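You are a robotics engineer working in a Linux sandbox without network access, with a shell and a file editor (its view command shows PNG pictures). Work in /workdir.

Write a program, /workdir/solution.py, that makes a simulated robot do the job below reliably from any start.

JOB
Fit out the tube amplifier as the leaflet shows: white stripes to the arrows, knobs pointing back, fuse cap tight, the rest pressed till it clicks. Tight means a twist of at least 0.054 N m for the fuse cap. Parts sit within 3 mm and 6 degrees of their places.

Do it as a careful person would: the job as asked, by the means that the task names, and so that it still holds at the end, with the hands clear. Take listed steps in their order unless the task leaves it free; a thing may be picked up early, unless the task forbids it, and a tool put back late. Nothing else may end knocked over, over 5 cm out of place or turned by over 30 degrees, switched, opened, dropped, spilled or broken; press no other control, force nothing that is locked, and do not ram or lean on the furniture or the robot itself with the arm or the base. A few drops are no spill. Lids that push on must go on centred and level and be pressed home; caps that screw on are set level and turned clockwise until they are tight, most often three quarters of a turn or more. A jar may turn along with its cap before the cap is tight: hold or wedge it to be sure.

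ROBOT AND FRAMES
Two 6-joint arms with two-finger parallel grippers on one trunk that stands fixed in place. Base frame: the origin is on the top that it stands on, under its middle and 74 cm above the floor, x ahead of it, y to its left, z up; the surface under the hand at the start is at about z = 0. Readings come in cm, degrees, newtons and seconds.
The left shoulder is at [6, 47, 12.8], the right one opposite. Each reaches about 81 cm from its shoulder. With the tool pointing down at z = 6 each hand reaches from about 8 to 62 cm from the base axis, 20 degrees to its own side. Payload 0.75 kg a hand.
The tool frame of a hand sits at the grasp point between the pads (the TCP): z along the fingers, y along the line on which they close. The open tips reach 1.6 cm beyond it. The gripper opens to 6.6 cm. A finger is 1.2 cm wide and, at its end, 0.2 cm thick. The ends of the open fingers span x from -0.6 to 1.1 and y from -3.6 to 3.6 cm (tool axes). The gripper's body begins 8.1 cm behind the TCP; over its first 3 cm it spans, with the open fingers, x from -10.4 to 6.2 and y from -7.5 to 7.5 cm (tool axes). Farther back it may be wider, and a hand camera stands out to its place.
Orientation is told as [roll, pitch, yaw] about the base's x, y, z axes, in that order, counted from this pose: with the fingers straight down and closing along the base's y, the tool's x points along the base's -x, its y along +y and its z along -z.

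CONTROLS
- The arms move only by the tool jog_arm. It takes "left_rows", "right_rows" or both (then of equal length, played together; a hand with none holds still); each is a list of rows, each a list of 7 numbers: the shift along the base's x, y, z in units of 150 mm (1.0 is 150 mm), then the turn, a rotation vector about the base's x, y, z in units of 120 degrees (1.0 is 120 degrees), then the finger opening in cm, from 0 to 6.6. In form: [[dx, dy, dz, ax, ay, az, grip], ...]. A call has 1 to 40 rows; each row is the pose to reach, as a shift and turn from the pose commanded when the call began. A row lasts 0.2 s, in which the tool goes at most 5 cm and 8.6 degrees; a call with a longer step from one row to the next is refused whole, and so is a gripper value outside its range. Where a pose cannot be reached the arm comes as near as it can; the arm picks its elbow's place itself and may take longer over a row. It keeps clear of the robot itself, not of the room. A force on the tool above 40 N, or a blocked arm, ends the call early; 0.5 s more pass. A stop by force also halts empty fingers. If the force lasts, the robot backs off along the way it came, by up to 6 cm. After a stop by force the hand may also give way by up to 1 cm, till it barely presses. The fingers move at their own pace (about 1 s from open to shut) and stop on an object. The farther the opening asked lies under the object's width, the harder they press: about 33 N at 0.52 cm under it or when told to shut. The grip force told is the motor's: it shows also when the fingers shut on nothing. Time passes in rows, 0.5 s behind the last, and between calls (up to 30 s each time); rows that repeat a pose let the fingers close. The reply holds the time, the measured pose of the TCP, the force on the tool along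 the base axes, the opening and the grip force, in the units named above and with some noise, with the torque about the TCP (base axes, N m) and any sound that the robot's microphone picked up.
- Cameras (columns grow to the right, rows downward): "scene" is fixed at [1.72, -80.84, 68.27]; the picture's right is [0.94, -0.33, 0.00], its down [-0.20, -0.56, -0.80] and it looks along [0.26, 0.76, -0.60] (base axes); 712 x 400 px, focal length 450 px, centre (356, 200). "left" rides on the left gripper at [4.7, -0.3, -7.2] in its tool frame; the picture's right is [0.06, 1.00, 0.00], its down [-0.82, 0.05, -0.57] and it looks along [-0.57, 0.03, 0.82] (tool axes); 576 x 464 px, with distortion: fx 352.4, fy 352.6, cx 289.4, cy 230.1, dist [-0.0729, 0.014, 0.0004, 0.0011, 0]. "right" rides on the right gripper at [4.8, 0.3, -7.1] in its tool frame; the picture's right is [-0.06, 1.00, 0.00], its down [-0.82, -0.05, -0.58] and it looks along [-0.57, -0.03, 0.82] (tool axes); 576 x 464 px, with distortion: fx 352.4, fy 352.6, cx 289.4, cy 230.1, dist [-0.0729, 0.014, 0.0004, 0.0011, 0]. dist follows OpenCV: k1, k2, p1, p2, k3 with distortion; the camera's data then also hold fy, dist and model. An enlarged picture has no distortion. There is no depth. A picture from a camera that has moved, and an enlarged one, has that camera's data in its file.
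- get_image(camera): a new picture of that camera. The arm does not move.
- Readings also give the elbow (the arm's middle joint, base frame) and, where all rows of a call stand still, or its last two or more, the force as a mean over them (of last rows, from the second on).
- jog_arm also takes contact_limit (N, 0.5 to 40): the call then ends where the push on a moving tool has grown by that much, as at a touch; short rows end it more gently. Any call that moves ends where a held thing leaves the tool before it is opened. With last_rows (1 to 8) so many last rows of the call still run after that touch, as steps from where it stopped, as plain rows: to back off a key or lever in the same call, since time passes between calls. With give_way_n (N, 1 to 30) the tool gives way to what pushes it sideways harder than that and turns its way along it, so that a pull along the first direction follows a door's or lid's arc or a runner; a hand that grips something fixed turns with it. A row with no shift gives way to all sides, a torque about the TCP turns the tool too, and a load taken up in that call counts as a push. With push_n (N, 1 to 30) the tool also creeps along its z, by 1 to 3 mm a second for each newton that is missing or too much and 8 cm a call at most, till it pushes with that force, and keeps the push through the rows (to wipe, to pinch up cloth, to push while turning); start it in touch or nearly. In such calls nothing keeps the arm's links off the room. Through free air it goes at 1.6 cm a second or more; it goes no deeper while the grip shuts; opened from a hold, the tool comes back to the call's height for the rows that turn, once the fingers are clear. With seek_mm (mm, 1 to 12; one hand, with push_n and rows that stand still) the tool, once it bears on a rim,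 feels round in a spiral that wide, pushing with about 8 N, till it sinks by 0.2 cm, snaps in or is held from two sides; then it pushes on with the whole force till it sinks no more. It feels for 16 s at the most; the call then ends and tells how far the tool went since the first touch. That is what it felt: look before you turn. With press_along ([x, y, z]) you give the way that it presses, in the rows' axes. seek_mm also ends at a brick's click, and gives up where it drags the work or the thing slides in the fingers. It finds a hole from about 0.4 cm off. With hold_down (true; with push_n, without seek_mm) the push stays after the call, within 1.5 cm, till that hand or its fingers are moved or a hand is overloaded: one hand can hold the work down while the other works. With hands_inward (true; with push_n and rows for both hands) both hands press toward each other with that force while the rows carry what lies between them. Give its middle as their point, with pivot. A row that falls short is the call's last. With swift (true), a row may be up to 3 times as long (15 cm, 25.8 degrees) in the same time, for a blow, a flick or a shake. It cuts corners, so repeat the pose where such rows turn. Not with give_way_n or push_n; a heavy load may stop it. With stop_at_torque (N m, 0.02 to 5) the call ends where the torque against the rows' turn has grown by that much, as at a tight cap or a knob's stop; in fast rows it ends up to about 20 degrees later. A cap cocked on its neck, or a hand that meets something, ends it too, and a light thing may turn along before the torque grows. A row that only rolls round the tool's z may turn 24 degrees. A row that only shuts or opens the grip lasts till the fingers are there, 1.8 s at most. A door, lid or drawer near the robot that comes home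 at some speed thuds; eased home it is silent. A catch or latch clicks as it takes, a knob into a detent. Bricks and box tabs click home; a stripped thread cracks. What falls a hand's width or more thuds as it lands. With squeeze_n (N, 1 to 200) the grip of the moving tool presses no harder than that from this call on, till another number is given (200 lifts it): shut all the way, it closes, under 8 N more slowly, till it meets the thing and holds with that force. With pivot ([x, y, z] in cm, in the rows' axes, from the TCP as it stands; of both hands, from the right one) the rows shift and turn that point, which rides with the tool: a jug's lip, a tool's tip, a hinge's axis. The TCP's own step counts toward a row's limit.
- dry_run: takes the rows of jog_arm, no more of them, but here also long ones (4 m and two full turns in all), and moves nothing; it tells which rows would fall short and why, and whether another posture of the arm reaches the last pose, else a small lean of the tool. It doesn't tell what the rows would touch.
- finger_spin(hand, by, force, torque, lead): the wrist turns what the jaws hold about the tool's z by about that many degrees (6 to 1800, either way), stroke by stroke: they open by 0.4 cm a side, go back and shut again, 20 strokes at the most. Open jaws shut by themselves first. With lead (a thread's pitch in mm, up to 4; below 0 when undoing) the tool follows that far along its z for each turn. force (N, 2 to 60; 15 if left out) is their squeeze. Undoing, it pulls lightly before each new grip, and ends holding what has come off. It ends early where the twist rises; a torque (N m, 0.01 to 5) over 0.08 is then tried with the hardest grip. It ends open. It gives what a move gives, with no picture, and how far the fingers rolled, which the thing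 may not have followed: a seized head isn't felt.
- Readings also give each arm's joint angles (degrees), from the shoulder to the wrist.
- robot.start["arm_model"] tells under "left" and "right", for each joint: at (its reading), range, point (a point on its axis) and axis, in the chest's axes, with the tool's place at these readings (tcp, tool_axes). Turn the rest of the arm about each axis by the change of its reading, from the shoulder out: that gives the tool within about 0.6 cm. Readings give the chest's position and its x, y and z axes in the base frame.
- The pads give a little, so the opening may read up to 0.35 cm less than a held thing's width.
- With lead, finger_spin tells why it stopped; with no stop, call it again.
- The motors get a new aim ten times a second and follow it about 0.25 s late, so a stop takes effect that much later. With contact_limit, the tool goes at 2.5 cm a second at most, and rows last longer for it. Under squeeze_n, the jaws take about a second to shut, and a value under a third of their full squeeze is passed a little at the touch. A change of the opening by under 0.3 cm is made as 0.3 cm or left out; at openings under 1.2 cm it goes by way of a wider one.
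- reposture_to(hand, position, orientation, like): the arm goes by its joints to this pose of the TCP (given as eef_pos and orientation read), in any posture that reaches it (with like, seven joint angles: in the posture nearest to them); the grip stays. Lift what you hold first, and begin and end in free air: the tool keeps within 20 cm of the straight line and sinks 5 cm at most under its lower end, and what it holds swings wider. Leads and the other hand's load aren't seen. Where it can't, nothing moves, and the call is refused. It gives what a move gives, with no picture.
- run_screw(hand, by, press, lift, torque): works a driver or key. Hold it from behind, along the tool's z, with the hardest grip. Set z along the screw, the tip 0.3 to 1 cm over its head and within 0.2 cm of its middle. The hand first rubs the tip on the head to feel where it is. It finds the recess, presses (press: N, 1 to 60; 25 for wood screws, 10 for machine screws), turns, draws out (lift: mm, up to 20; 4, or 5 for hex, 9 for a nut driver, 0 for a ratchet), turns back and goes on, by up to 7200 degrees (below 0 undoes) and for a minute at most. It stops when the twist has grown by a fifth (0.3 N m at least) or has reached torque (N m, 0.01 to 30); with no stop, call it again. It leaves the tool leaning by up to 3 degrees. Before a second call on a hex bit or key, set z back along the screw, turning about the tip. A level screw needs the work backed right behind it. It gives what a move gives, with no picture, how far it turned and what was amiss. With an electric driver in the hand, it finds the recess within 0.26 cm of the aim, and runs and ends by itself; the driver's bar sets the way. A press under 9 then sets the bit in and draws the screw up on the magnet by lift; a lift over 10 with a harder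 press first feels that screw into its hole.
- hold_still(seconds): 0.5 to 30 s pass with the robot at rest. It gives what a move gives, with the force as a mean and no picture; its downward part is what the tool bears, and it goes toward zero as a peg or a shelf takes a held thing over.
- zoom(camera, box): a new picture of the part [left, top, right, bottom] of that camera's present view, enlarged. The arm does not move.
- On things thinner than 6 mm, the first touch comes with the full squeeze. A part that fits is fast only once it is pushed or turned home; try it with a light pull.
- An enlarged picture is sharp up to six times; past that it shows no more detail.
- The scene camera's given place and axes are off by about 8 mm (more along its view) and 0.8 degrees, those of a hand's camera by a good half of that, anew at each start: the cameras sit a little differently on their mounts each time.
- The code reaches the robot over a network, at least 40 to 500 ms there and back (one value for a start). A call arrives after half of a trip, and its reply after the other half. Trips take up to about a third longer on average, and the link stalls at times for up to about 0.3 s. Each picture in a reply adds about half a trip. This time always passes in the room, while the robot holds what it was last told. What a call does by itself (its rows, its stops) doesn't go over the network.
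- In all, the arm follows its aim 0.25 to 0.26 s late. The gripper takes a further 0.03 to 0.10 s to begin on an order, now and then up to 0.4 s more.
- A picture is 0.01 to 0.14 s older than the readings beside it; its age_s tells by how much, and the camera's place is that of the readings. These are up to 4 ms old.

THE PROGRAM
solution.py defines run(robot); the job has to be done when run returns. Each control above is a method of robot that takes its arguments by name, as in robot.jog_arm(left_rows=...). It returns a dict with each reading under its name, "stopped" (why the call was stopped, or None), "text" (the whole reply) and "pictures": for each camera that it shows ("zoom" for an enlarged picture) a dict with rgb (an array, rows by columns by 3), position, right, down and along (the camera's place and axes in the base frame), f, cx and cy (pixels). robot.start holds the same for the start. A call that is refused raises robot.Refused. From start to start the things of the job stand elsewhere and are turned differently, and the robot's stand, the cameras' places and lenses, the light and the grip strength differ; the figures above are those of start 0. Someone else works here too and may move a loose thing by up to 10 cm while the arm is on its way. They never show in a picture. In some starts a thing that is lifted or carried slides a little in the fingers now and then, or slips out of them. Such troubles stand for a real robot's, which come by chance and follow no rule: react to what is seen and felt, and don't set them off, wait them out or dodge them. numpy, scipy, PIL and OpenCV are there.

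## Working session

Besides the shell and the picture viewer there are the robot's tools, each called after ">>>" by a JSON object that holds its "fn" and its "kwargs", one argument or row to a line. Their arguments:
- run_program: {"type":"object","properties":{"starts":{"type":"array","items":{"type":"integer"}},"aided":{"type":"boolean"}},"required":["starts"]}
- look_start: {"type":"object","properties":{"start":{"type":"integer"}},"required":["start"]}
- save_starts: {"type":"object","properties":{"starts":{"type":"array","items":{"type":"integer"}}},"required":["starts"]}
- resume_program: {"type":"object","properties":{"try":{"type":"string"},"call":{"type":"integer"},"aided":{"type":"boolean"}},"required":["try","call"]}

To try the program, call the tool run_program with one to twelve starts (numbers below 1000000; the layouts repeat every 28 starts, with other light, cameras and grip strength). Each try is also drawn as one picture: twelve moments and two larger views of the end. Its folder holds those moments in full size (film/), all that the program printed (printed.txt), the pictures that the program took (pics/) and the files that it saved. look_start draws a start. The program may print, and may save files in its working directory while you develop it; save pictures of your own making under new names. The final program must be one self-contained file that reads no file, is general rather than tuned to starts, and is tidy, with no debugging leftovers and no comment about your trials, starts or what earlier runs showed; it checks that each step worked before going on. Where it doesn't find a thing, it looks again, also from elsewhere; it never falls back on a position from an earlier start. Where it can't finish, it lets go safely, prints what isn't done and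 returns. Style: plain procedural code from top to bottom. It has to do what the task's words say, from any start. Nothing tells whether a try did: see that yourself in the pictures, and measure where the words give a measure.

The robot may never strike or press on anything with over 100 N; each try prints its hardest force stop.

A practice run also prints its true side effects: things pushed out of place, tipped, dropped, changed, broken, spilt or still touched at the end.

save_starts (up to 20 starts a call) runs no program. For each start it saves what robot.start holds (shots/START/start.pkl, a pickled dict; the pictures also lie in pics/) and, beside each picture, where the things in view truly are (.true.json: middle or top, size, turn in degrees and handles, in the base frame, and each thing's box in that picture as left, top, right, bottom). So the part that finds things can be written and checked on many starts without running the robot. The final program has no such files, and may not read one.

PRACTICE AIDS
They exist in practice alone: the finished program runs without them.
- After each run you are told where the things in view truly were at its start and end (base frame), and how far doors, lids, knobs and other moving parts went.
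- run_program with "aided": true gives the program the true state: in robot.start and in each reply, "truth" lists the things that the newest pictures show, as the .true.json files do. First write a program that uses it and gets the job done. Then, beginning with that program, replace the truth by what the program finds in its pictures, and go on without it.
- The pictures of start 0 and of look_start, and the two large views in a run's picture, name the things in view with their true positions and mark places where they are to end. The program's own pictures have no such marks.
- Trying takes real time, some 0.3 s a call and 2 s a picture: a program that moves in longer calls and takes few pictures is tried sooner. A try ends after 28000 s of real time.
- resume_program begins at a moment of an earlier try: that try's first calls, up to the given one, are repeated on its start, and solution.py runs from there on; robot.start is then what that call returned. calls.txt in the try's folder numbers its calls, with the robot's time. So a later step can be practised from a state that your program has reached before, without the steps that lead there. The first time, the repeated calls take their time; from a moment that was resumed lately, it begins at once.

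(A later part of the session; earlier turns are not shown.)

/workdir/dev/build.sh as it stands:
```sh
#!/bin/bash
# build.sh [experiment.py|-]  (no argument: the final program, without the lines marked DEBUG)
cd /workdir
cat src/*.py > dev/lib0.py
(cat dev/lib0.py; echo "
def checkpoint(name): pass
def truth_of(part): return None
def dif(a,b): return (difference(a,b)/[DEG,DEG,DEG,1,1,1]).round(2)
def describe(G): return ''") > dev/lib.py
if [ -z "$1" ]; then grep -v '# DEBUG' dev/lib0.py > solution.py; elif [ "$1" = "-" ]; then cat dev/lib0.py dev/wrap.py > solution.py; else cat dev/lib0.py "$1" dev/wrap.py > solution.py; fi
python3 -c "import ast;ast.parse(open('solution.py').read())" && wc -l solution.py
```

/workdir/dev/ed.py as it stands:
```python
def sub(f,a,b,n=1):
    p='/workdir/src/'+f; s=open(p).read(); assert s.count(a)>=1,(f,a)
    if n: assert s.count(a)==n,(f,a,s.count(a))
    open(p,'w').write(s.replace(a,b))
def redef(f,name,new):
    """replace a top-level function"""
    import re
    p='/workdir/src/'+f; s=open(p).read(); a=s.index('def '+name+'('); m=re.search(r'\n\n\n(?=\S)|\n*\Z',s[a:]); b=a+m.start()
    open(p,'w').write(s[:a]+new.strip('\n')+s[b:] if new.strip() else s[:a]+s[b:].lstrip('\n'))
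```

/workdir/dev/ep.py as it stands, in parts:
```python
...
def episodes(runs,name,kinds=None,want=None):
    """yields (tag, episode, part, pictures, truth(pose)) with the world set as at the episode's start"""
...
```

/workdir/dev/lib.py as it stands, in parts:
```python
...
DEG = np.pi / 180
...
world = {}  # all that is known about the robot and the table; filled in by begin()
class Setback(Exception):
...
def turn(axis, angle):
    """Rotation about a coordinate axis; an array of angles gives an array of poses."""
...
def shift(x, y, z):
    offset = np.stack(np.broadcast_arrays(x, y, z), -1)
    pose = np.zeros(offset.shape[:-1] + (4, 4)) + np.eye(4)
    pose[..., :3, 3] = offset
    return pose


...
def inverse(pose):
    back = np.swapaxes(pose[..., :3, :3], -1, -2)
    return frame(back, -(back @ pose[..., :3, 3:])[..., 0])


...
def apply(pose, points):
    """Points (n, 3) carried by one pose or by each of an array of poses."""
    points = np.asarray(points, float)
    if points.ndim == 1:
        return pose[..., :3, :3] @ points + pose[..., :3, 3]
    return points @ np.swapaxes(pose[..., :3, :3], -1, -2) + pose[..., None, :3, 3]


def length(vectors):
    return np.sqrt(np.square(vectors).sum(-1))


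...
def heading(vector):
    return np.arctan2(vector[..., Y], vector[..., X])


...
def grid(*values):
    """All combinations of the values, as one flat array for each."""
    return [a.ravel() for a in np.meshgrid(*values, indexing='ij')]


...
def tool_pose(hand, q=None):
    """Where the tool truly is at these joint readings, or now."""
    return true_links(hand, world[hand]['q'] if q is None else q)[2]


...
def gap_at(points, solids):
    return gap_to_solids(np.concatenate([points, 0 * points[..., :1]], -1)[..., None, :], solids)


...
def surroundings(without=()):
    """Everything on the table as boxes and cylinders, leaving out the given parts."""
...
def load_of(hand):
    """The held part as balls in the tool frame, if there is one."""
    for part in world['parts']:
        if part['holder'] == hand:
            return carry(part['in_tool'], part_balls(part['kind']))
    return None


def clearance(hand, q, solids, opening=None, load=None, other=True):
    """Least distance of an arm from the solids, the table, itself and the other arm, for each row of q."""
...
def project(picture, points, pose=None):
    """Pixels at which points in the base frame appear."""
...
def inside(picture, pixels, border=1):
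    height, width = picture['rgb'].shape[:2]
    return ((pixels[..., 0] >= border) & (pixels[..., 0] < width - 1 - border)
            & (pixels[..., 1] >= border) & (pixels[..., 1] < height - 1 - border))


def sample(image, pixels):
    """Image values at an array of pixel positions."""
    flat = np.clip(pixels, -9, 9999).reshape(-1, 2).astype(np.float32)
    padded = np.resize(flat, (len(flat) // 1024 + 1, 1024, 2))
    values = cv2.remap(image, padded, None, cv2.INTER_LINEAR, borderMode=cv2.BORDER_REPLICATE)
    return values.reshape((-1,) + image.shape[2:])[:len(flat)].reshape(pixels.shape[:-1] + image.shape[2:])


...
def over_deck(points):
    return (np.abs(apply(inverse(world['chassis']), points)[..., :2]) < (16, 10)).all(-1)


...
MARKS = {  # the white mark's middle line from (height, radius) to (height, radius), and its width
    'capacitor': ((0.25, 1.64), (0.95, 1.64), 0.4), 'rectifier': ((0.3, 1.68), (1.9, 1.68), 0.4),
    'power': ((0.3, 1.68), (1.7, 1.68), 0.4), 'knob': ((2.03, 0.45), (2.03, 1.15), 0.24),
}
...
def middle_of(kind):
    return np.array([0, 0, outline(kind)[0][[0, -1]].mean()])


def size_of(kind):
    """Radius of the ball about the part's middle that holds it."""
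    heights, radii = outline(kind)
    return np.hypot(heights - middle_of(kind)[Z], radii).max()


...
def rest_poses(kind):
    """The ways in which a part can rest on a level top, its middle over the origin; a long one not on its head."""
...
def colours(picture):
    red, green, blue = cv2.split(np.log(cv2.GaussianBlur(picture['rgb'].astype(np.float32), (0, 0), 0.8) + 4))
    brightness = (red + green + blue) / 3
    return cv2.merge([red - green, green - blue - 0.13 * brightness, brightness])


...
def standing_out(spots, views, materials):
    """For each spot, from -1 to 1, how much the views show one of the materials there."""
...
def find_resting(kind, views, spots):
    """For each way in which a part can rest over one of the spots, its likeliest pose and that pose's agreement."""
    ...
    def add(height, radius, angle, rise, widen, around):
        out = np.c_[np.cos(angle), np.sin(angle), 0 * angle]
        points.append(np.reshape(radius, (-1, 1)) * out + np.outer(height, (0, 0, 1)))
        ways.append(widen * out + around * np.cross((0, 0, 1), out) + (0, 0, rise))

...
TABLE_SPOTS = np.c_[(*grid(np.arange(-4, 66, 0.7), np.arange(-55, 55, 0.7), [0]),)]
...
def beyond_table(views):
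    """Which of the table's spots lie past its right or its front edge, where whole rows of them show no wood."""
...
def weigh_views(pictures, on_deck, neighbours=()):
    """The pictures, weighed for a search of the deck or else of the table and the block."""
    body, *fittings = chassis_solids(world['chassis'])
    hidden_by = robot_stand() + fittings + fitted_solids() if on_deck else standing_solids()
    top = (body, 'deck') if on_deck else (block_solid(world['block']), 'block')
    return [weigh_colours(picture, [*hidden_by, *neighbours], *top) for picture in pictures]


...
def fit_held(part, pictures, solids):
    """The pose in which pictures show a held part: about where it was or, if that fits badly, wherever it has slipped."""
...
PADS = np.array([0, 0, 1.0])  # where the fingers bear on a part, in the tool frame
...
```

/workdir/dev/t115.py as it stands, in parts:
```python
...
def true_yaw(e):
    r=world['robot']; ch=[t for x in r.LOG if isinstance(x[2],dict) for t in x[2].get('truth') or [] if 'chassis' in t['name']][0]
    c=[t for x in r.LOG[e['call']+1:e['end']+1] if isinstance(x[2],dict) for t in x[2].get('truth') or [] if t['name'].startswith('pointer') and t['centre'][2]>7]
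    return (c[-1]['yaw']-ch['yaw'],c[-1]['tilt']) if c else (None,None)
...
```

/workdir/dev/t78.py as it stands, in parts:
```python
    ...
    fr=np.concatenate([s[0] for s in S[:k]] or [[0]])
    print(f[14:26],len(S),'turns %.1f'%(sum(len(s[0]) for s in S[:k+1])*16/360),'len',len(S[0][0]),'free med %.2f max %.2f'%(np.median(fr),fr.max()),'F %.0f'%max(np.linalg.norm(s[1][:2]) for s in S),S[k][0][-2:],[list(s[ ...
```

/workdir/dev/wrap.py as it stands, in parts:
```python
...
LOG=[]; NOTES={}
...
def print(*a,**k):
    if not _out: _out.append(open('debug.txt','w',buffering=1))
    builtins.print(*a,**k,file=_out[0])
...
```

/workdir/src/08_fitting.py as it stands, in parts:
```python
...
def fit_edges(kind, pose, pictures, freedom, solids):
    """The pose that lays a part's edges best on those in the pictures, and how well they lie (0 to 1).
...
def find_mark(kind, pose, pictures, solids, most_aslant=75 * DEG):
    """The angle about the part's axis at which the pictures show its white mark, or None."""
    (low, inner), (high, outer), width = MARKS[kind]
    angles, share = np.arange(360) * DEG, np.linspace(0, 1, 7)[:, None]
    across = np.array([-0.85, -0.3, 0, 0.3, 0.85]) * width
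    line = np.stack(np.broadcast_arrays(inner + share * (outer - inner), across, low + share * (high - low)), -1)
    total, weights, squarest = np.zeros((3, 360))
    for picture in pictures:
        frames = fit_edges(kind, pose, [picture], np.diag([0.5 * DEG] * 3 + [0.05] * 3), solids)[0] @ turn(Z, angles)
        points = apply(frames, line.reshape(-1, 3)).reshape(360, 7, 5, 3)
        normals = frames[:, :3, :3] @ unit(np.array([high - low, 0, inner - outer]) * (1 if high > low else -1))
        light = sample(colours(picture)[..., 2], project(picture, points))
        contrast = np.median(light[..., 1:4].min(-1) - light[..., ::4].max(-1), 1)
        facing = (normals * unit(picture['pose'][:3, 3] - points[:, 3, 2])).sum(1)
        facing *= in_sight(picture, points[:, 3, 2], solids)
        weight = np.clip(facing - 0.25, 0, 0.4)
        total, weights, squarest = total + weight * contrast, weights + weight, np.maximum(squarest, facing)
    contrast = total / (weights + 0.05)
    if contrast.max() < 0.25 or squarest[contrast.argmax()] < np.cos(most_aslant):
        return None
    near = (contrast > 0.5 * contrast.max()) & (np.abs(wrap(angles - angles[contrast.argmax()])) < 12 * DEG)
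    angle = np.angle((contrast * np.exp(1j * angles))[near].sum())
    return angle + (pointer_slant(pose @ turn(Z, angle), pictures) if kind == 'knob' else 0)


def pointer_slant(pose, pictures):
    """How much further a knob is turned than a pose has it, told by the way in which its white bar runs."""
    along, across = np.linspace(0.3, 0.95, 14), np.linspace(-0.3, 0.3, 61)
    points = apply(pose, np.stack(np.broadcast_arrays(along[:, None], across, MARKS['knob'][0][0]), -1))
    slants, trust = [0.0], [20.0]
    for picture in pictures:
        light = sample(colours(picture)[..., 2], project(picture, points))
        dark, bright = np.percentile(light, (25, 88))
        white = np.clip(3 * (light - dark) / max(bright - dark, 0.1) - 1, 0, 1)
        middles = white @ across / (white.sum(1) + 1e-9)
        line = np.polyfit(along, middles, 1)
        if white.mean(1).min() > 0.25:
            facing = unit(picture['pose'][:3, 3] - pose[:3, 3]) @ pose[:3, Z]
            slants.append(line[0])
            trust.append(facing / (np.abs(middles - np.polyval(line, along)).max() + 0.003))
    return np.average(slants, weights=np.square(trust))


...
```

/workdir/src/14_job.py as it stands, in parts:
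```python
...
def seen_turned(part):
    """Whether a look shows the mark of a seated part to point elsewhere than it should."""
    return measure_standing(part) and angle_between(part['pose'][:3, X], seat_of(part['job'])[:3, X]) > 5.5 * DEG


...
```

```bash
cd /workdir/dev; cat > /tmp/p3.py <<'EOF'
from ed import *
redef('08_fitting.py','pointer_slant','''def pointer_slant(pose, pictures):
    """How much further a knob is turned than a pose has it: the slant along which its white bar's edges are sharpest."""
    slant, pitch = grid(np.arange(-10, 10.1, 0.25) * DEG, np.arange(-6, 6.1, 1.5) * DEG)
    bars = pose @ shift(0.55, 0, MARKS['knob'][0][0]) @ turn(Z, slant) @ turn(Y, pitch)
    strip = np.c_[(*grid(np.linspace(-0.4, 0.4, 17), np.linspace(-0.3, 0.3, 41), [0]),)]
    points = apply(bars, strip).reshape(len(bars), 17, 41, 3)
    profiles = [sample(colours(picture)[..., 2], project(picture, points)).mean(1) for picture in pictures]
    return slant[np.argmax(np.square(np.diff(profiles)).sum((0, 2)) * (1 - 0.4 * slant ** 2 - 2 * pitch ** 2))]
''')
sub('14_job.py','> 5.5 * DEG','> 4.5 * DEG')
EOF
PYTHONPATH=. python3 /tmp/p3.py; cd ..; dev/build.sh; cd dev; cat > t118.py <<'EOF'
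from t115 import *
R={}
for tag,e,part,P,truth in episodes('054_* 053_*','measure_standing',['knob']):
    r=world['robot']; ch=[t for x in r.LOG if isinstance(x[2],dict) for t in x[2].get('truth') or [] if 'chassis' in t['name']][0]
    M=world['chassis']@shift(-.1,.3,0)@inverse(shift(*ch['centre'][:2],0)@turn(Z,ch['yaw']*DEG))
    c=[t for x in r.LOG[e['call']+1:e['end']+1] if isinstance(x[2],dict) for t in x[2].get('truth') or [] if t['name'].startswith('pointer')]
    t=min(c,key=lambda t:length(apply(M,t['centre'])-part['pose'][:3,3])); y=t['yaw']-ch['yaw']
    S=surroundings(without=[part]); old=e['after'][e['index'][0]]['pose']
    pose,fit=fit_edges('knob',part['pose'],P[-2:],np.diag([2*DEG,2*DEG,0,.1,.1,.3]),S); a=find_mark('knob',pose,P,S)
    f=lambda p:heading((inverse(world['chassis'])@p)[:3,X])/DEG-90-y
    R.setdefault('old',[]).append(f(old)); R.setdefault('new',[]).append(f(pose@turn(Z,a or 0)))
for tag,e,part,P,truth in episodes('054_* 053_*','measure_held',['knob']):
    holder=part['holder']; tool=tool_pose(holder,P[-1]['stance'][holder][0]); world[holder]['q']=P[-1]['stance'][holder][0]
    for p in P: p['pose']=tool@inverse(tool_pose(holder,p['stance'][holder][0]))@p['pose']
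    y,t=true_yaw(e); S=surroundings(); pose=fit_held(part,P,S); a=find_mark('knob',pose,P,S,60*DEG)
    if y is None or pose[2,2]<.95: continue
    R.setdefault('held',[]).append((heading((inverse(world['chassis'])@pose@turn(Z,a or 0))[:3,X])/DEG-90-y+180)%360-180)
for k,v in R.items(): v=np.abs(v); print(k,len(v),'rms %.2f p90 %.2f max %.2f'%(np.sqrt(np.mean(v**2)),np.percentile(v,90),v.max()))
EOF
OMP_NUM_THREADS=1 timeout 570 python3 t118.py; grep -h "wide\|held" ../runs/054_*/debug.txt | head -30
```

```text
2567 solution.py
old 24 rms 0.90 p90 1.32 max 2.28
new 24 rms 0.62 p90 1.03 max 1.85
held 24 rms 0.44 p90 0.64 max 0.84
  held -0.1 [-0.49 -1.38  0.36 -0.03  0.04 -0.09] [0.17 0.06 0.19] t0 y-90
  held -0.1 [-0.45  0.07  0.14 -0.02  0.01 -0.05] [0.08 0.11 0.05] t1 y-89
  held 0.8 [-0.02 -0.53 -0.05  0.06  0.03 -0.08] [0.08 0.08 0.09] t1 y-90
  held -0.7 [-0.31 -0.6   0.08  0.04 -0.    0.01] [0.15 0.07 0.04] t1 y-90
  held -0.4 [-0.5  -0.08  0.21 -0.03 -0.01  0.06] [0.28 0.17 0.04] t2 y-94
  held -0.1 [ 0.64 -0.13  0.1  -0.    0.02  0.04] [ 0.17  0.17 -0.04] t1 y-94
  held -1.2 [-0.71 -1.74  0.57  0.01 -0.02 -0.12] [0.17 0.11 0.16] t1 y-91
  held -4.8 [-1.17  1.09  0.17 -0.03 -0.05 -0.01] [0.08 0.07 0.02] t0 y-95
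  held 0.7 [ 0.01 -0.61 -0.28  0.04  0.06 -0.07] [0.19 0.07 0.05] t0 y-89
  held 0.0 [-0.49  1.01 -0.11  0.06  0.04  0.04] [0.1  0.06 0.01] t1 y-88
  held 0.9 [-0.36 -1.21  0.01  0.02 -0.   -0.02] [ 0.05  0.14 -0.03] t0 y-91
  held 0.9 [-0.31  0.06  0.   -0.01  0.    0.03] [-0.02  0.13 -0.05] t0 y-92
  held 0.2 [-0.34 -0.12 -0.01  0.06  0.12 -0.06] [0.03 0.07 0.09] t1 y-89
  held 0.7 [ 0.23  0.24 -0.63 -0.01  0.01  0.05] [ 0.12  0.09 -0.  ] t1 y-89
  held -2.0 [ 0.18  0.81  0.18 -0.01  0.04  0.03] [ 0.11  0.08 -0.05] t1 y-93
  held 0.2 [-0.25  0.56 -0.21 -0.02  0.02  0.03] [0.09 0.04 0.05] t1 y-92
  held 0.9 [-0.24 -0.23 -0.32 -0.03  0.06 -0.15] [0.13 0.04 0.05] t0 y-90
  held -0.5 [-0.07 -1.38  0.4  -0.12 -0.04 -0.  ] [0.11 0.02 0.09] t1 y-90
  held -2.2 [ 0.17  2.28  0.52 -0.04  0.01 -0.01] [0.11 0.08 0.04] t1 y-91
  held -0.3 [-0.64 -1.62  0.38  0.1  -0.03 -0.09] [0.2  0.12 0.11] t1 y-91
```

```bash
cd /workdir/dev; cat > e26.py <<'EOF'
def experiment(robot):
    real=pick_up; done=set(); rng=np.random.default_rng(int(abs(robot.start['left_eef_pos'][0])*100))
    def slipping(part,*a):
        real(part,*a); kind=part['kind']
        if kind in done or kind=='fuse' or abs(part['in_tool'][Y,Z])>.7: return
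        done.add(kind); sw,sl=rng.uniform(25,65)*rng.choice([-1,1]),rng.uniform(-1.5,1.5)*min(1,size_of(kind)/3)
        for _ in range(20):
            new=shift(*PADS)@turn(Y,sw*DEG)@shift(*-PADS)@part['in_tool']@shift(0,0,sl); old=part['in_tool']; part['in_tool']=new
            if clearance(part['holder'],world[part['holder']]['q'][None],surroundings(),load=load_of(part['holder']))[0]>.8: print('SWUNG',kind,round(sw),round(sl,1)); return
            part['in_tool']=old; sw=-sw*.95
    globals()['pick_up']=slipping
    RUN(robot)
RUN=run
EOF
cd ..; dev/build.sh dev/e26.py
```

```text
2702 solution.py
```

>>> {"fn": "run_program", "kwargs": {
  "starts": [260,268,3,12],
  "aided": true
}}

```text
start 260: the program ran to its end; ended at 3413 s after 1384 calls; force stops 0; side effects: none; picture: runs/055_start260/film.png
truly, at the start (base frame, cm): amplifier chassis middle [22.5, 2.0, 5.9], turned -90.0 degrees; filter capacitor middle [3.1, 21.1, 1.8], turned -79.0 degrees; brown-based rectifier tube middle [32.5, 44.1, 2.1], turned 39.0 degrees; black-based power tube middle [37.5, 28.4, 1.6], turned 179.0 degrees; black-based power tube middle [6.5, 29.8, 1.6], turned 106.0 degrees; small preamp tube middle [37.5, 19.5, 1.0], turned -163.0 degrees; small preamp tube middle [40.2, 13.7, 1.0], turned 45.0 degrees; tube shield middle [39.6, -7.7, 1.4], turned -17.0 degrees; tube shield middle [14.8, -20.5, 1.4], turned -45.0 degrees; fuse cap middle [5.8, -15.8, 1.4], turned -97.0 degrees; pilot lamp jewel middle [9.3, -2.3, 0.9], turned -10.0 degrees; pointer knob middle [6.3, -27.7, 1.0], turned -38.0 degrees; pointer knob middle [0.0, -16.4, 1.0], turned -53.0 degrees; drilled tube block middle [24.0, 29.5, 1.0], turned -90.0 degrees; amplifier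 leaflet middle [56.0, 4.9, 13.3], turned -87.0 degrees
truly, at the end (base frame, cm): amplifier chassis middle [22.5, 2.0, 5.9], turned -90.0 degrees; filter capacitor middle [29.4, -8.0, 9.5], turned -92.0 degrees; brown-based rectifier tube middle [22.3, -10.8, 11.3], turned -91.0 degrees; black-based power tube middle [22.3, 2.4, 10.1], turned -90.0 degrees; black-based power tube middle [22.3, -4.0, 10.1], turned -90.0 degrees; tube shield middle [22.3, 8.8, 8.2], turned -166.0 degrees; tube shield middle [22.3, 14.8, 8.2], turned 1.0 degrees; fuse cap middle [15.7, -9.2, 7.4], turned -152.0 degrees; pilot lamp jewel middle [15.7, -2.0, 6.3], turned -51.0 degrees; pointer knob middle [15.9, 6.0, 6.6], turned -90.0 degrees; pointer knob middle [15.9, 13.5, 6.6], turned -91.0 degrees; drilled tube block middle [24.0, 29.5, 1.0], turned -90.0 degrees
SWUNG capacitor -39 -0.5 | SWUNG rectifier -49 -1.1 | SWUNG power -26 1.5 | power: the power slipped out of the fingers | SWUNG preamp 52 0.4 | SWUNG shield 36 -1.3 | SWUNG cap -35 0.3 | cap: the cap has shifted in the fingers | SWUNG knob -50 0.6 | knob: the knob has shifted in the fingers | All parts are fitted. | calls 1385 cpu 353 rss 363

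start 268: the program ran to its end; ended at 3272 s after 1318 calls; force stops 0; side effects: none; picture: runs/055_start268/film.png
truly, at the start (base frame, cm): amplifier chassis middle [27.5, -3.0, 5.9], turned -90.0 degrees; filter capacitor middle [49.6, 15.2, 1.8], turned -177.0 degrees; brown-based rectifier tube middle [46.9, 33.8, 2.1], turned -134.0 degrees; black-based power tube middle [33.5, 39.6, 1.6], turned -43.0 degrees; black-based power tube middle [0.7, 10.5, 1.6], turned 116.0 degrees; small preamp tube middle [14.2, 4.7, 1.0], turned 73.0 degrees; small preamp tube middle [52.4, 26.6, 1.1], turned -33.0 degrees; tube shield middle [11.6, -3.5, 1.4], turned 152.0 degrees; tube shield middle [10.4, -16.6, 1.4], turned 99.0 degrees; fuse cap middle [18.3, -34.3, 1.4], turned -82.0 degrees; pilot lamp jewel middle [0.6, -18.5, 0.9], turned -64.0 degrees; pointer knob middle [41.0, -24.9, 1.0], turned 137.0 degrees; pointer knob middle [29.9, -28.7, 1.0], turned -5.0 degrees; drilled tube block middle [29.0, 24.5, 1.0], turned -90.0 degrees; amplifier leaflet middle [61.0, -13.4, 13.3], turned -92.0 degrees
truly, at the end (base frame, cm): amplifier chassis middle [27.5, -3.0, 5.9], turned -90.0 degrees; filter capacitor middle [34.1, -13.0, 9.5], turned -90.0 degrees; brown-based rectifier tube middle [27.3, -15.8, 11.3], turned -90.0 degrees; black-based power tube middle [27.3, -2.6, 10.1], turned -91.0 degrees; black-based power tube middle [27.3, -9.0, 10.1], turned -89.0 degrees; small preamp tube middle [27.3, 3.8, 8.1], turned 21.0 degrees; tube shield middle [27.3, 3.8, 8.2], turned 31.0 degrees; tube shield middle [27.3, 9.8, 8.2], turned 16.0 degrees; fuse cap middle [20.7, -14.2, 7.4], turned -42.0 degrees; pilot lamp jewel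 middle [20.7, -7.0, 6.3], turned -62.0 degrees; pointer knob middle [20.9, 1.0, 6.6], turned -90.0 degrees; pointer knob middle [20.9, 8.5, 6.6], turned -90.0 degrees; drilled tube block middle [29.0, 24.5, 1.0], turned -90.0 degrees
SWUNG capacitor -57 1.3 | SWUNG rectifier 57 0.4 | SWUNG power -34 -1.0 | SWUNG preamp -41 1.1 | SWUNG shield 26 -1.1 | SWUNG cap -50 -0.8 | cap: the cap has shifted in the fingers | SWUNG jewel 48 0.1 | SWUNG knob 43 0.1 | knob: the knob has shifted in the fingers | All parts are fitted. | calls 1319 cpu 284 rss 321

start 3: the program ran to its end; ended at 3791 s after 1545 calls; force stops 0; side effects: none; picture: runs/055_start3/film.png
truly, at the start (base frame, cm): amplifier chassis middle [33.3, -12.3, 5.9], turned -179.0 degrees; glass fuse middle [26.5, 19.5, 2.0], turned -90.0 degrees; filter capacitor middle [55.4, 11.8, 1.8], turned -40.0 degrees; brown-based rectifier tube middle [43.7, 4.7, 2.1], turned 92.0 degrees; black-based power tube middle [23.4, 5.6, 1.6], turned 39.0 degrees; black-based power tube middle [47.5, 25.3, 1.6], turned 16.0 degrees; small preamp tube middle [24.7, 31.5, 1.0], turned 67.0 degrees; small preamp tube middle [32.3, 29.9, 1.0], turned 14.0 degrees; tube shield middle [29.4, -36.5, 1.4], turned 141.0 degrees; tube shield middle [34.9, -27.8, 1.4], turned 12.0 degrees; fuse cap middle [49.3, -45.1, 1.4], turned -161.0 degrees; pilot lamp jewel middle [36.8, -43.8, 0.9], turned -8.0 degrees; pointer knob middle [23.0, -27.3, 1.0], turned 12.0 degrees; pointer knob middle [44.7, -34.7, 1.0], turned -62.0 degrees; drilled tube block middle [34.0, 19.5, 1.0], turned -90.0 degrees; amplifier leaflet middle [65.9, -16.6, 13.3], turned -95.0 degrees
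truly, at the end (base frame, cm): amplifier chassis middle [33.3, -12.3, 5.9], turned -179.0 degrees; filter capacitor middle [23.4, -19.3, 9.5], turned -179.0 degrees; brown-based rectifier tube middle [20.5, -12.3, 11.3], turned -179.0 degrees; black-based power tube middle [33.7, -12.1, 10.1], turned -179.0 degrees; black-based power tube middle [27.3, -12.2, 10.1], turned -179.0 degrees; tube shield middle [46.1, -11.9, 8.2], turned -73.0 degrees; tube shield middle [40.1, -12.0, 8.2], turned -179.0 degrees; fuse cap middle [22.0, -5.7, 7.4], turned -27.0 degrees; pilot lamp jewel middle [8.7, -5.3, 0.9], turned 36.0 degrees; pointer knob middle [23.0, -27.3, 1.0], turned 12.0 degrees; pointer knob middle [44.7, -34.7, 1.0], turned -62.0 degrees; drilled tube block middle [34.0, 19.5, 1.0], turned -90.0 degrees
0.6 | SWUNG shield -53 1.0 | fuse: the right arm fell short of its aim | SWUNG cap -51 0.5 | cap: the cap has shifted in the fingers | SWUNG jewel -50 -0.4 | jewel: the jewel is no longer where it was seen | jewel: the jewel is no longer where it was seen | jewel: the jewel is no longer where it was seen | jewel: the jewel is no longer where it was seen | jewel: the jewel is no longer where it was seen | jewel: the left arm fell short of its aim | Not done: jewel, knob, knob | calls 1546 cpu 394 rss 350

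start 12: the program ran to its end; ended at 3589 s after 1456 calls; force stops 0; side effects: none; picture: runs/055_start12/film.png
truly, at the start (base frame, cm): amplifier chassis middle [29.5, -6.6, 5.9], turned -89.0 degrees; filter capacitor middle [35.9, 36.8, 1.8], turned -61.0 degrees; brown-based rectifier tube middle [53.3, 19.2, 2.1], turned -9.0 degrees; black-based power tube middle [46.3, -5.1, 1.6], turned -69.0 degrees; black-based power tube middle [39.5, 17.2, 5.5], turned 75.0 degrees; small preamp tube middle [18.5, 20.9, 1.0], turned 65.0 degrees; small preamp tube middle [30.6, 37.3, 1.0], turned 31.0 degrees; tube shield middle [47.7, -19.6, 1.4], turned -165.0 degrees; tube shield middle [12.1, -19.7, 1.4], turned -105.0 degrees; fuse cap middle [13.8, -33.7, 1.4], turned -94.0 degrees; pointer knob middle [41.2, -29.8, 1.0], turned 165.0 degrees; pointer knob middle [28.6, -35.4, 1.0], turned -149.0 degrees; drilled tube block middle [32.7, 20.0, 1.0], turned -88.0 degrees; amplifier leaflet middle [65.3, -7.9, 13.3], turned -87.0 degrees
truly, at the end (base frame, cm): amplifier chassis middle [29.5, -6.6, 5.9], turned -89.0 degrees; filter capacitor middle [36.6, -16.5, 9.5], turned -89.0 degrees; brown-based rectifier tube middle [29.6, -19.4, 11.3], turned -89.0 degrees; black-based power tube middle [29.4, -12.6, 10.1], turned -87.0 degrees; black-based power tube middle [29.3, -6.2, 10.1], turned -89.0 degrees; small preamp tube middle [29.1, 0.2, 8.1], turned -173.0 degrees; tube shield middle [29.1, 0.2, 8.2], turned 17.0 degrees; tube shield middle [29.0, 6.2, 8.2], turned 121.0 degrees; fuse cap middle [22.9, -18.0, 7.4], turned 54.0 degrees; pilot lamp jewel middle [22.8, -10.8, 6.3], turned 163.0 degrees; pointer knob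 middle [22.8, -2.8, 6.6], turned -88.0 degrees; pointer knob middle [22.6, 4.7, 6.6], turned -88.0 degrees; drilled tube block middle [32.7, 20.1, 1.0], turned -88.0 degrees
SWUNG capacitor 63 -1.3 | SWUNG rectifier 43 1.4 | SWUNG power -60 -1.0 | SWUNG preamp -31 0.6 | SWUNG shield 61 -1.1 | shield: the shield slipped out of the fingers | SWUNG cap -51 0.3 | cap: the cap has shifted in the fingers | SWUNG jewel -59 -0.0 | jewel: the jewel has shifted in the fingers | SWUNG knob -32 -0.6 | All parts are fitted. | calls 1457 cpu 340 rss 378
```

```bash
cd /workdir; awk '/== jewel 0/,0' runs/055_start3/debug.txt | cut -c1-190 | head -60; grep -h "wide" runs/055_*/debug.txt | cut -c1-80 | head -50
```

```text
== jewel 0
  rest fit 0.86 [ 0.05 -0.03  0.02] t0 y-8
  pick right h1.0/t0/a105 1.2 1.6
  relook 0.9 [-0.    0.07 -0.  ]
SWUNG jewel -50 -0.4
  set down [12.1 -6.   0. ] 1.0 0.5
  held None [-2.59  3.76 -0.08 -0.07 -0.04  0.42] [ 0.2  -0.07  0.14] t50 y125
   0.90:8(0.19) 
jewel: the jewel is no longer where it was seen
== jewel 1
  chassis [14, 14, 15, 9] [ 0.    0.   -0.01 -0.   -0.    0.  ]
jewel: the jewel is no longer where it was seen
== jewel 2
  chassis [14, 15, 15, 8] [ 0.    0.   -0.01  0.   -0.01  0.  ]
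jewel: the jewel is no longer where it was seen
== jewel 3
  chassis [14, 14, 15, 9] [0.   0.   0.01 0.02 0.01 0.  ]
jewel: the jewel is no longer where it was seen
== jewel 4
  chassis [14, 15, 15, 9] [ 0.    0.   -0.01 -0.02 -0.01  0.  ]
jewel: the jewel is no longer where it was seen
== jewel 5
  [1538 jog_arm] None left hand out of reach, approached as far as the arm can: row 1 (row 1: the arm is stretched; short by 1.1 cm and 1.0 degrees)
jewel: the left arm fell short of its aim
== letting go 0
Not done: jewel, knob, knob
calls 1546 cpu 394
  wide 0.41 0.62 [-25.97 -21.41 -29.7    1.16  -0.66  -0.49]
  wide 0.44 0.77 [-28.69  26.09 -10.33   0.26  -1.36  -4.08]
  wide 0.44 0.73 [-29.75  28.96 -46.56  -5.07  -0.     3.15]
  wide 0.48 0.68 [ 16.11 -25.94  -1.61   0.87   0.64  -0.76]
  wide 0.61 0.72 [ 28.09 -68.82  -0.29   0.3    0.16  -1.39]
  wide 0.47 0.68 [  8.08 -30.38  -1.23   1.01   0.35   0.77]
  wide 0.48 0.81 [-10.6   -2.78  -4.39   0.15   0.08  -0.23]
  wide 0.51 0.73 [-23.7    7.64 -17.69  -0.95  -4.    -0.44]
  wide 0.47 0.74 [24.8  45.38 -0.46 -0.41  0.19  0.36]
  wide 0.44 0.77 [29.32 15.78 11.43 -1.5   1.15  2.21]
  wide 0.59 0.73 [ 6.93 -6.24  0.41  0.14  0.18 -0.08]
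  wide 0.62 0.82 [25.3  15.09 -0.22 -0.23  0.3   0.16]
  wide 0.5 0.79 [-44.66  13.6   -7.81  -0.02   0.11   0.59]
  wide 0.43 0.75 [-18.71  -0.3  -51.74   0.69  -5.46  -0.2 ]
  wide 0.42 0.72 [44.32 -5.2  22.11 -0.72  0.71  1.55]
  wide 0.54 0.75 [-153.52    2.57  -92.18    2.53   -0.01   -4.61]
  wide 0.46 0.71 [15.11 -1.98 -8.71  0.92  1.36  1.05]
  wide 0.57 0.77 [ 23.04 -30.68   0.32   0.97   0.69   0.49]
  wide 0.61 0.86 [  9.53 -38.43  -0.42   0.72   0.19   0.49]
  wide 0.55 0.78 [10.58 10.11  0.97 -0.23  0.11 -0.07]
  wide 0.44 0.72 [-36.31  12.82   9.18  -0.86  -2.31   0.3 ]
  wide 0.46 0.75 [25.78 15.9  21.22 -1.14  2.41 -0.54]
  wide 0.49 0.67 [-5.65 -7.78 -4.86  0.1  -0.36  0.32]
  wide 0.53 0.78 [ 29.42   1.88 -37.31  -0.73   0.28  -0.63]
  wide 0.43 0.69 [-154.2    90.25  -12.04    1.25    5.6    -1.12]
  wide 0.5 0.7 [-172.61   44.59   -4.49    1.52    5.68   -0.93]
  wide 0.62 0.64 [-0.43  0.16  1.64 -0.   -0.02  0.01]
  wide 0.56 0.75 [ 74.57 117.58  31.99  -1.29   1.13  -1.77]
```

```bash
cd /workdir/dev; cat > t119.py <<'EOF'
from ep import *
I=[]
for tag,e,part,P,truth in episodes('055_start3','measure_resting',['jewel']):
    print(tag,part['pose'][:3,3].round(1),part['pose'][2,2].round(1),e['error'],world['lost'].keys())
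    I+=[cv2.resize(p['rgb'][:,:,::-1],(200,161),interpolation=cv2.INTER_AREA) for p in P]
for tag,e,part,P,truth in episodes('055_start3','survey'):
    for p in P:
        px=project(p,np.array([8.7,-5.3,.9]))
        if inside(p,px,5): 
            c=px.round().astype(int); im=cv2.copyMakeBorder(p['rgb'][:,:,::-1].copy(),50,50,50,50,0)[c[1]+10:c[1]+90,c[0]:c[0]+100]
            if e['call']>1300 and len(I)<28: I.append(cv2.resize(im,(200,161)))
I+=[0*I[0]]*(-len(I)%7); cv2.imwrite('../view/a.png',np.vstack([np.hstack(I[i:i+7]) for i in range(0,len(I),7)]))
EOF
rm -f ../view/a.png; OMP_NUM_THREADS=1 timeout 570 python3 t119.py; cat ../src/07_finding.py
```

```text
055/3:1262 [ 36.9 -43.8   0. ] 1.0 None dict_keys([])
055/3:1297 [12.1 -6.   0. ] 1.0 the jewel is no longer where it was seen dict_keys([])
055/3:1358 [12.1 -6.   0. ] 1.0 the jewel is no longer where it was seen dict_keys([])
055/3:1414 [12.1 -6.   0. ] 1.0 the jewel is no longer where it was seen dict_keys([])
055/3:1469 [12.1 -6.   0. ] 1.0 the jewel is no longer where it was seen dict_keys([])
055/3:1525 [12.1 -6.   0. ] 1.0 the jewel is no longer where it was seen dict_keys([])
# ---------------------------------------------------------------- finding things by their colours
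# A colour is told as log(red / green), log(green / blue) and log(brightness), each less that of the wood.

MATERIALS = {
    'ground': ((0, -0.015, -0.1), (0.045, 0.045, 0.3)),
    'block': ((0, -0.135, -0.45), (0.05, 0.055, 0.25)),
    'deck': ((-0.265, -0.335, -0.1), (0.035, 0.045, 0.25)),
    'paper': ((-0.18, -0.22, -0.1), (0.07, 0.08, 0.5)),
    'blue': ((-0.42, -0.62, -0.28), (0.1, 0.12, 0.3)),
    'black': ((-0.12, -0.2, -0.7), (0.065, 0.075, 0.2)),
    'brown': ((0.19, -0.1, -0.32), (0.07, 0.07, 0.25)),
    'glass': ((-0.16, -0.22, -0.2), (0.055, 0.065, 0.2)),
    'silver': ((-0.2, -0.31, 0.28), (0.08, 0.11, 0.25)),
    'maroon': ((0.04, -0.2, -0.58), (0.06, 0.06, 0.25)),
    'red': ((0.75, -0.2, -0.45), (0.2, 0.1, 0.3)),
    'wine': ((0.5, -0.25, -0.8), (0.2, 0.1, 0.25)),
}
LAYER = {material: layer for layer, material in enumerate(MATERIALS)}


def colours(picture):
    red, green, blue = cv2.split(np.log(cv2.GaussianBlur(picture['rgb'].astype(np.float32), (0, 0), 0.8) + 4))
    brightness = (red + green + blue) / 3
    return cv2.merge([red - green, green - blue - 0.13 * brightness, brightness])


def learn_wood(hand, pictures):
    """Note the table's colour as this hand's camera shows it."""
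    spots = np.c_[(*grid(np.arange(12, 45, 1.5), np.arange(-45, 45, 1.5), [0]),)]
    seen = []
    for picture in pictures:
        if picture['hand'] == hand:
            pixels = project(picture, spots)
            seen.append(sample(colours(picture), pixels[inside(picture, pixels)]))
    seen = np.vstack(seen)
    world[hand]['wood'] = np.median(seen[seen[:, 1] > np.percentile(seen[:, 1], 75)], 0)


def against_wood(picture, on_top, material):
    """The picture's colours less that of the table's wood, as told by the wood in it and by a top of another material."""
    image, wood = colours(picture), world[picture['hand']]['wood']
    some = (image[::4, ::4] - on_top[::4, ::4, None] * np.array(MATERIALS[material][0])).reshape(-1, 3)
    for reach in (0.15, 0.08):
        alike = length(some[:, :2] - wood[:2]) < reach
        wood = np.median(some[alike], 0) if alike.mean() > 0.02 else np.r_[wood[:2], np.median(some[:, 2])]
    return image - wood.astype(np.float32)


def solid_mask(picture, solid):
    """Pixels covered by a box or a cylinder."""
    if solid['round']:
        angle, z = grid(np.arange(0, 360, 30) * DEG, np.linspace(-1, 1, 5))
        corners = np.c_[np.cos(angle), np.sin(angle), z]
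    else:
        corners = np.c_[(*grid(*[np.linspace(-1, 1, 5)] * 3),)]
    return outline_mask(picture, np.c_[apply(solid['pose'], corners * solid['half']), np.zeros(len(corners))], 0.2)


def weigh_colours(picture, hidden_by, top=None, material='block'):
    """For each pixel and material, from -100 to 100, how much it looks like it; 0 where the view is blocked.

    On the solid `top`, its material counts as bare ground, as the table's wood does.
    """
    on_top = np.zeros(picture['rgb'].shape[:2], bool) if top is None else solid_mask(picture, top)
    image = against_wood(picture, on_top, material)
    likeness = [np.exp(-0.5 * np.square((image - np.float32(mean)) / np.float32(spread)).sum(-1))
                for mean, spread in MATERIALS.values()]
    likeness[0] = np.where(on_top, np.maximum(likeness[0], likeness[LAYER[material]]), likeness[0])
    rivals = [0.01] + [2 * likeness[0] + 0.02] * (len(likeness) - 1)
    evidence = np.stack([200 * own / (own + rival) - 100 for own, rival in zip(likeness, rivals)], -1).astype(np.int8)
    hidden = robot_mask(picture).copy()
    for solid in hidden_by:
        hidden |= solid_mask(picture, solid)
    hidden[[0, -1]] = hidden[:, [0, -1]] = True
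    evidence[hidden] = 0
    return dict(picture, evidence=evidence, open=~hidden, solids=list(hidden_by))


def pattern(patches, halo):
    """Patches as arrays, with a halo of bare ground at the given distance round the outline."""
    places, normals, areas, materials = (np.array(column) for column in zip(*patches))
    known = np.array([material is not None for material in materials])
    around = np.arange(len(places) if halo else 0)
    layers = np.array([LAYER[material] for material in materials[known]] + [LAYER['ground']] * len(around))
    return {'places': np.float32(np.vstack([places[known], (places + halo * normals)[around]])),
            'normals': np.float32(np.vstack([normals[known], normals[around]])),
            'areas': np.float32(np.r_[areas[known], areas[around]]),
            'layers': layers, 'halo': np.arange(len(layers)) >= known.sum()}


def nearest_pixels(view, pixels):
    return np.moveaxis(np.clip(pixels + 0.5, 0, np.array(view['open'].shape[::-1]) - 1).astype(int), -1, 0)


def agreement(model, poses, views):
    """For each pose, from -1 to 1, how well the views bear out a pattern; it tends to 0 where little is seen."""
    total, seen, best_seen = np.zeros((3, len(poses), 2))
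    sides = np.float32(np.c_[model['layers'] > 0, model['layers'] == 0])
    for view in views:
        near = np.flatnonzero(inside(view, project(view, poses[:, :3, 3]), -model.get('reach', 30)))
        for some in np.array_split(near, len(near) // 1000 + 1):
            local = np.float32(inverse(view['pose']) @ poses[some])
            places = apply(local, model['places']).astype(np.float32)
            facing = -(unit(places) * (model['normals'] @ np.swapaxes(local[:, :3, :3], 1, 2))).sum(-1)
            weight = model['areas'] * np.where(model['halo'], np.maximum(1 - 3 * np.abs(facing), 0), np.maximum(facing, 0))
            whole = weight @ sides + 1e-9
            columns, rows = nearest_pixels(view, project(view, places, np.eye(4, dtype=np.float32)))
            total[some] += (weight * view['evidence'][rows, columns, model['layers']]) @ sides / whole / 100
            share = (weight * view['open'][rows, columns]) @ sides / whole
            seen[some] += share
            best_seen[some] = np.maximum(best_seen[some], share)
    return np.sort(total / (seen + 0.15) * np.minimum(best_seen / model['least_seen'], 1), 1) @ [0.7, 0.3]


def best_pose(model, poses, views, middle=(0, 0, 0), step=0.5):
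    """The best of the poses after sliding and turning it on its top for a better fit, and its agreement."""
    if len(poses) == 0:
        return None, -1
    poses = poses[np.argsort(-agreement(model, poses, views))[:6]]
    for spread in step * 0.65 ** np.arange(6):
        poses = poses[np.arange(120) % len(poses)]
        x, y, spin = RANDOM.normal(0, spread, (3, len(poses))) * (np.arange(len(poses)) >= 6)
        centre = shift(*apply(poses, middle).T)
        poses = shift(x, y, 0) @ centre @ turn(Z, 0.1 * spin / step) @ inverse(centre) @ poses
        scores = agreement(model, poses, views)
        poses = poses[np.argsort(-scores)[:6]]
    return poses[0], scores.max()


def placed(spots, headings):
    """Poses at each of the spots, turned to each of the headings."""
    return (shift(*spots.T)[:, None] @ turn(Z, headings)).reshape(-1, 4, 4)


def block_solid(pose):
    return box(pose @ shift(0, 0, BLOCK_TOP / 2), (*BLOCK_HALF, BLOCK_TOP / 2))


def find_block(views):
    """The pose of the drilled block, and from -1 to 1 how much of its top shows its colour."""
    xs, ys, near = np.arange(-5, world['back'], 0.2), np.arange(-55, 60, 0.2), np.arange(-12, 12.1, 0.2)
    evidence = standing_out(np.c_[(*grid(xs, ys, [BLOCK_TOP]),)], views, ['block']).reshape(len(xs), -1)
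    found = []
    for angle in np.arange(0, 180) * DEG:
        top = distance_to(block_solid(turn(Z, angle)), np.c_[(*grid(near, near, [1]),)]).reshape(len(near), -1)
        top = np.clip(0.5 - top / 0.4, 0, 1)
        scores = cv2.filter2D(evidence, -1, top / top.sum(), borderType=cv2.BORDER_CONSTANT)
        row, column = np.unravel_index(scores.argmax(), scores.shape)
        found.append((shift(xs[row], ys[column], 0) @ turn(Z, angle), scores.max()))
    return max(found, key=lambda one: one[1])


def find_leaflet(views):
    """The pose of the leaflet's lower edge, and its agreement."""
    up, sheet, along = (0, 0, 1), turn(Y, LEAFLET_LEAN), np.linspace(-20, 20, 15)
    patches = [(apply(sheet, (0, y, z)), -sheet[:3, X], 1, 'paper') for y, z in zip(*grid(along, (0.6, 2, 5)))]
    patches += [((x, y, 0), up, 1, 'ground') for x, y in zip(*grid((-0.7, -2), along))]
    patches += [((x, y, 0), up, 1, 'ground') for x, y in zip(*grid((0, 0.5), (-26, -24, -22, 22, 24, 26)))]
    spots = np.c_[(*grid(np.arange(34, 68), np.arange(-27, 28, 3), [0]),)]
    model = dict(pattern(patches, 0), reach=200, least_seen=0.3)
    return best_pose(model, placed(spots, np.arange(-15, 16, 3) * DEG), views, step=1.0)


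def standing_out(spots, views, materials):
    """For each spot, from -1 to 1, how much the views show one of the materials there."""
    total, seen = np.zeros(len(spots)), np.zeros(len(spots))
    for view in views:
        columns, rows = nearest_pixels(view, project(view, spots))
        total += view['evidence'][rows, columns][:, [LAYER[material] for material in materials]].max(1) / 100
        seen += view['open'][rows, columns]
    return total / (seen + 0.25)


def find_resting(kind, views, spots):
    """For each way in which a part can rest over one of the spots, its likeliest pose and that pose's agreement."""
    least_seen, found = (0.7, 0.35) if over_deck(spots).any() else (0.9, 0.6), []
    spots = spots + np.outer(over_deck(spots), (0, 0, DECK))
    spots = spots[gap_at(spots + (0, 0, 0.5), views[0]['solids']) > 0.3]
    on_block = distance_to(block_solid(world['block']), spots + (0, 0, 1)) < 0
    tops = spots + np.outer(on_block, (0, 0, BLOCK_TOP))
    ways = [(way, tops[~on_block] if way[Z, Z] > 0.99 else tops) for way in rest_poses(kind)]
    for way, tops in ways + [(np.eye(4), tops[on_block])]:  # a part that stands on the block has its pins in a hole
        lying = abs(way[Z, Z]) < 0.99
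        patches = surface_of(kind, lying)
        materials = {material for *_, material in patches} - {None}
        tops = tops[standing_out(tops + apply(way, middle_of(kind)), views, materials) > 0.05]
        poses = placed(tops, np.arange(0, 360, 15 if lying else 360) * DEG) @ way
        found.append(best_pose(dict(pattern(patches, 0.55), least_seen=least_seen), poses, views, middle_of(kind)))
    return [(pose, fit) for pose, fit in found if pose is not None]


def usual(kind, pose):
    """Whether a part rests as such parts mostly do: the short ones upright, the long ones lying."""
    return (pose[..., Z, Z] > 0.99) == (kind in SHORT_PARTS)
```

View /workdir/view/a.png

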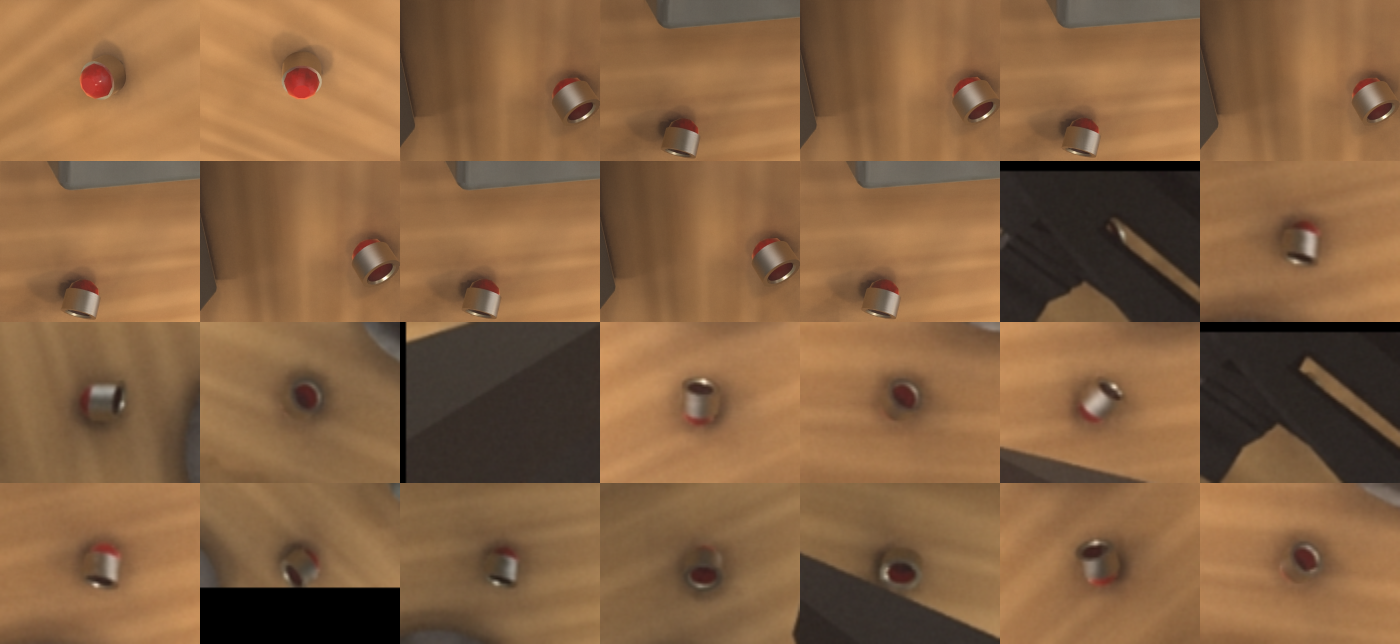

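```bash
cd /workdir/dev; cat > t120.py <<'EOF'
from ep import *
print([(round(np.arccos(p[2,2])/DEG),apply(p,middle_of('jewel'))[2].round(2)) for p in rest_poses('jewel')])
for tag,e,part,P,truth in episodes('055_start3','survey',want=lambda e:e['call']>1300):
    views=weigh_views(P,False); near=length(TABLE_SPOTS[:,:2]-(8.7,-5.3))<3
    print(tag,[(apply(p,middle_of('jewel')).round(1).tolist(),round(np.arccos(p[2,2])/DEG),round(f,2)) for p,f in find_resting('jewel',views,TABLE_SPOTS[near])],
      standing_out(np.array([[8.7,-5.3,.95]]),views,['silver','red','wine']).round(2),gap_at(np.array([8.7,-5.3,.5]),views[0]['solids']).round(1))
    print('   all',[(apply(p,middle_of('jewel')).round(1).tolist(),round(np.arccos(p[2,2])/DEG),round(f,2)) for p,f in find_resting('jewel',views,TABLE_SPOTS[~over_deck(TABLE_SPOTS)&~beyond_table(views)&(TABLE_SPOTS[:,0]<58)])])
r=world['robot']; print([t for x in r.LOG[1290:] if isinstance(x[2],dict) for t in x[2].get('truth') or [] if t['name'].startswith('pilot')][-1])
EOF
OMP_NUM_THREADS=1 timeout 570 python3 t120.py | sed 's/np.float64//g'; grep -n "def robot_stand" -A8 ../src/*.py
```

```text
[(0, (0.92)), (90, (0.95)), (122, (0.9)), (139, (0.92)), (180, (0.92))]
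055/3:1358 [([8.3, -5.2, 0.9], 0, (-0.26)), ([8.6, -5.4, 1.0], 90, (0.06)), ([8.8, -5.6, 0.9], 122, (0.18)), ([8.7, -5.5, 0.9], 139, (0.21)), ([8.3, -5.2, 0.9], 180, (-0.03))] [0.64] 4.0
   all [([8.3, -5.1, 0.9], 0, (-0.26)), ([8.7, -5.3, 1.0], 90, (0.06)), ([8.8, -5.6, 0.9], 122, (0.18)), ([8.8, -5.4, 0.9], 139, (0.2)), ([22.7, -28.0, 0.9], 180, (0.22))]
055/3:1414 [([9.2, -5.7, 0.9], 0, (-0.27)), ([8.6, -5.4, 1.0], 90, (0.04)), ([8.7, -5.6, 0.9], 122, (0.16)), ([8.7, -5.4, 0.9], 139, (0.14)), ([8.4, -5.2, 0.9], 180, (-0.08))] [0.03] 4.0
   all [([9.2, -5.7, 0.9], 0, (-0.27)), ([8.6, -5.4, 1.0], 90, (0.04)), ([8.7, -5.6, 0.9], 122, (0.16)), ([8.6, -5.5, 0.9], 139, (0.15)), ([44.2, -34.2, 0.9], 180, (0.13))]
055/3:1469 [([8.4, -5.4, 0.9], 0, (-0.25)), ([8.6, -5.3, 1.0], 90, (0.02)), ([8.7, -5.6, 0.9], 122, (0.17)), ([8.6, -5.5, 0.9], 139, (0.19)), ([8.4, -5.1, 0.9], 180, (0.01))] [0.55] 4.0
   all [([8.4, -5.1, 0.9], 0, (-0.25)), ([49.0, -21.3, 1.0], 90, (0.27)), ([8.8, -5.6, 0.9], 122, (0.17)), ([8.7, -5.4, 0.9], 139, (0.19)), ([23.1, -27.8, 0.9], 180, (0.1))]
055/3:1525 [([8.4, -5.3, 0.9], 0, (-0.21)), ([8.6, -5.4, 1.0], 90, (0.03)), ([8.7, -5.6, 0.9], 122, (0.15)), ([8.7, -5.5, 0.9], 139, (0.17)), ([8.5, -5.2, 0.9], 180, (0.03))] [-0.02] 4.0
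   all [([8.3, -5.3, 0.9], 0, (-0.2)), ([8.7, -5.4, 1.0], 90, (0.03)), ([8.7, -5.7, 0.9], 122, (0.14)), ([8.7, -5.4, 0.9], 139, (0.17)), ([44.7, -33.8, 0.9], 180, (0.14))]
{'name': 'pilot lamp jewel', 'centre': [8.7, -5.3, 0.9], 'size': [1.9, 1.9, 1.8], 'yaw': 36.0, 'tilt': 135, 'foot_top_z': [-0.6, 2.4]}
../src/02_space.py:100:def robot_stand():
../src/02_space.py-101-    """The arms' pedestals and the post between them."""
../src/02_space.py-102-    solids = [cylinder(np.eye(4), 5.2, 0, 5.5), cylinder(np.eye(4), 4.2, 0, 13), cylinder(shift(-12, 0, 0), 9, 54, 76),
../src/02_space.py-103-              cylinder(shift(0.5, 0, 11) @ turn(Y, -21 * DEG), 3.5, 0, 55)]
../src/02_space.py-104-    for x, y, _ in SHOULDER.values():
../src/02_space.py-105-        solids += [cylinder(shift(x, y, 0), 11, 0, 1), cylinder(shift(x, y, 0), 6.5, 0, 17),
../src/02_space.py-106-                   box(shift(x - 12, y, 2.5), (9, 6, 2.5))]
../src/02_space.py-107-    return solids
../src/02_space.py-108-
```

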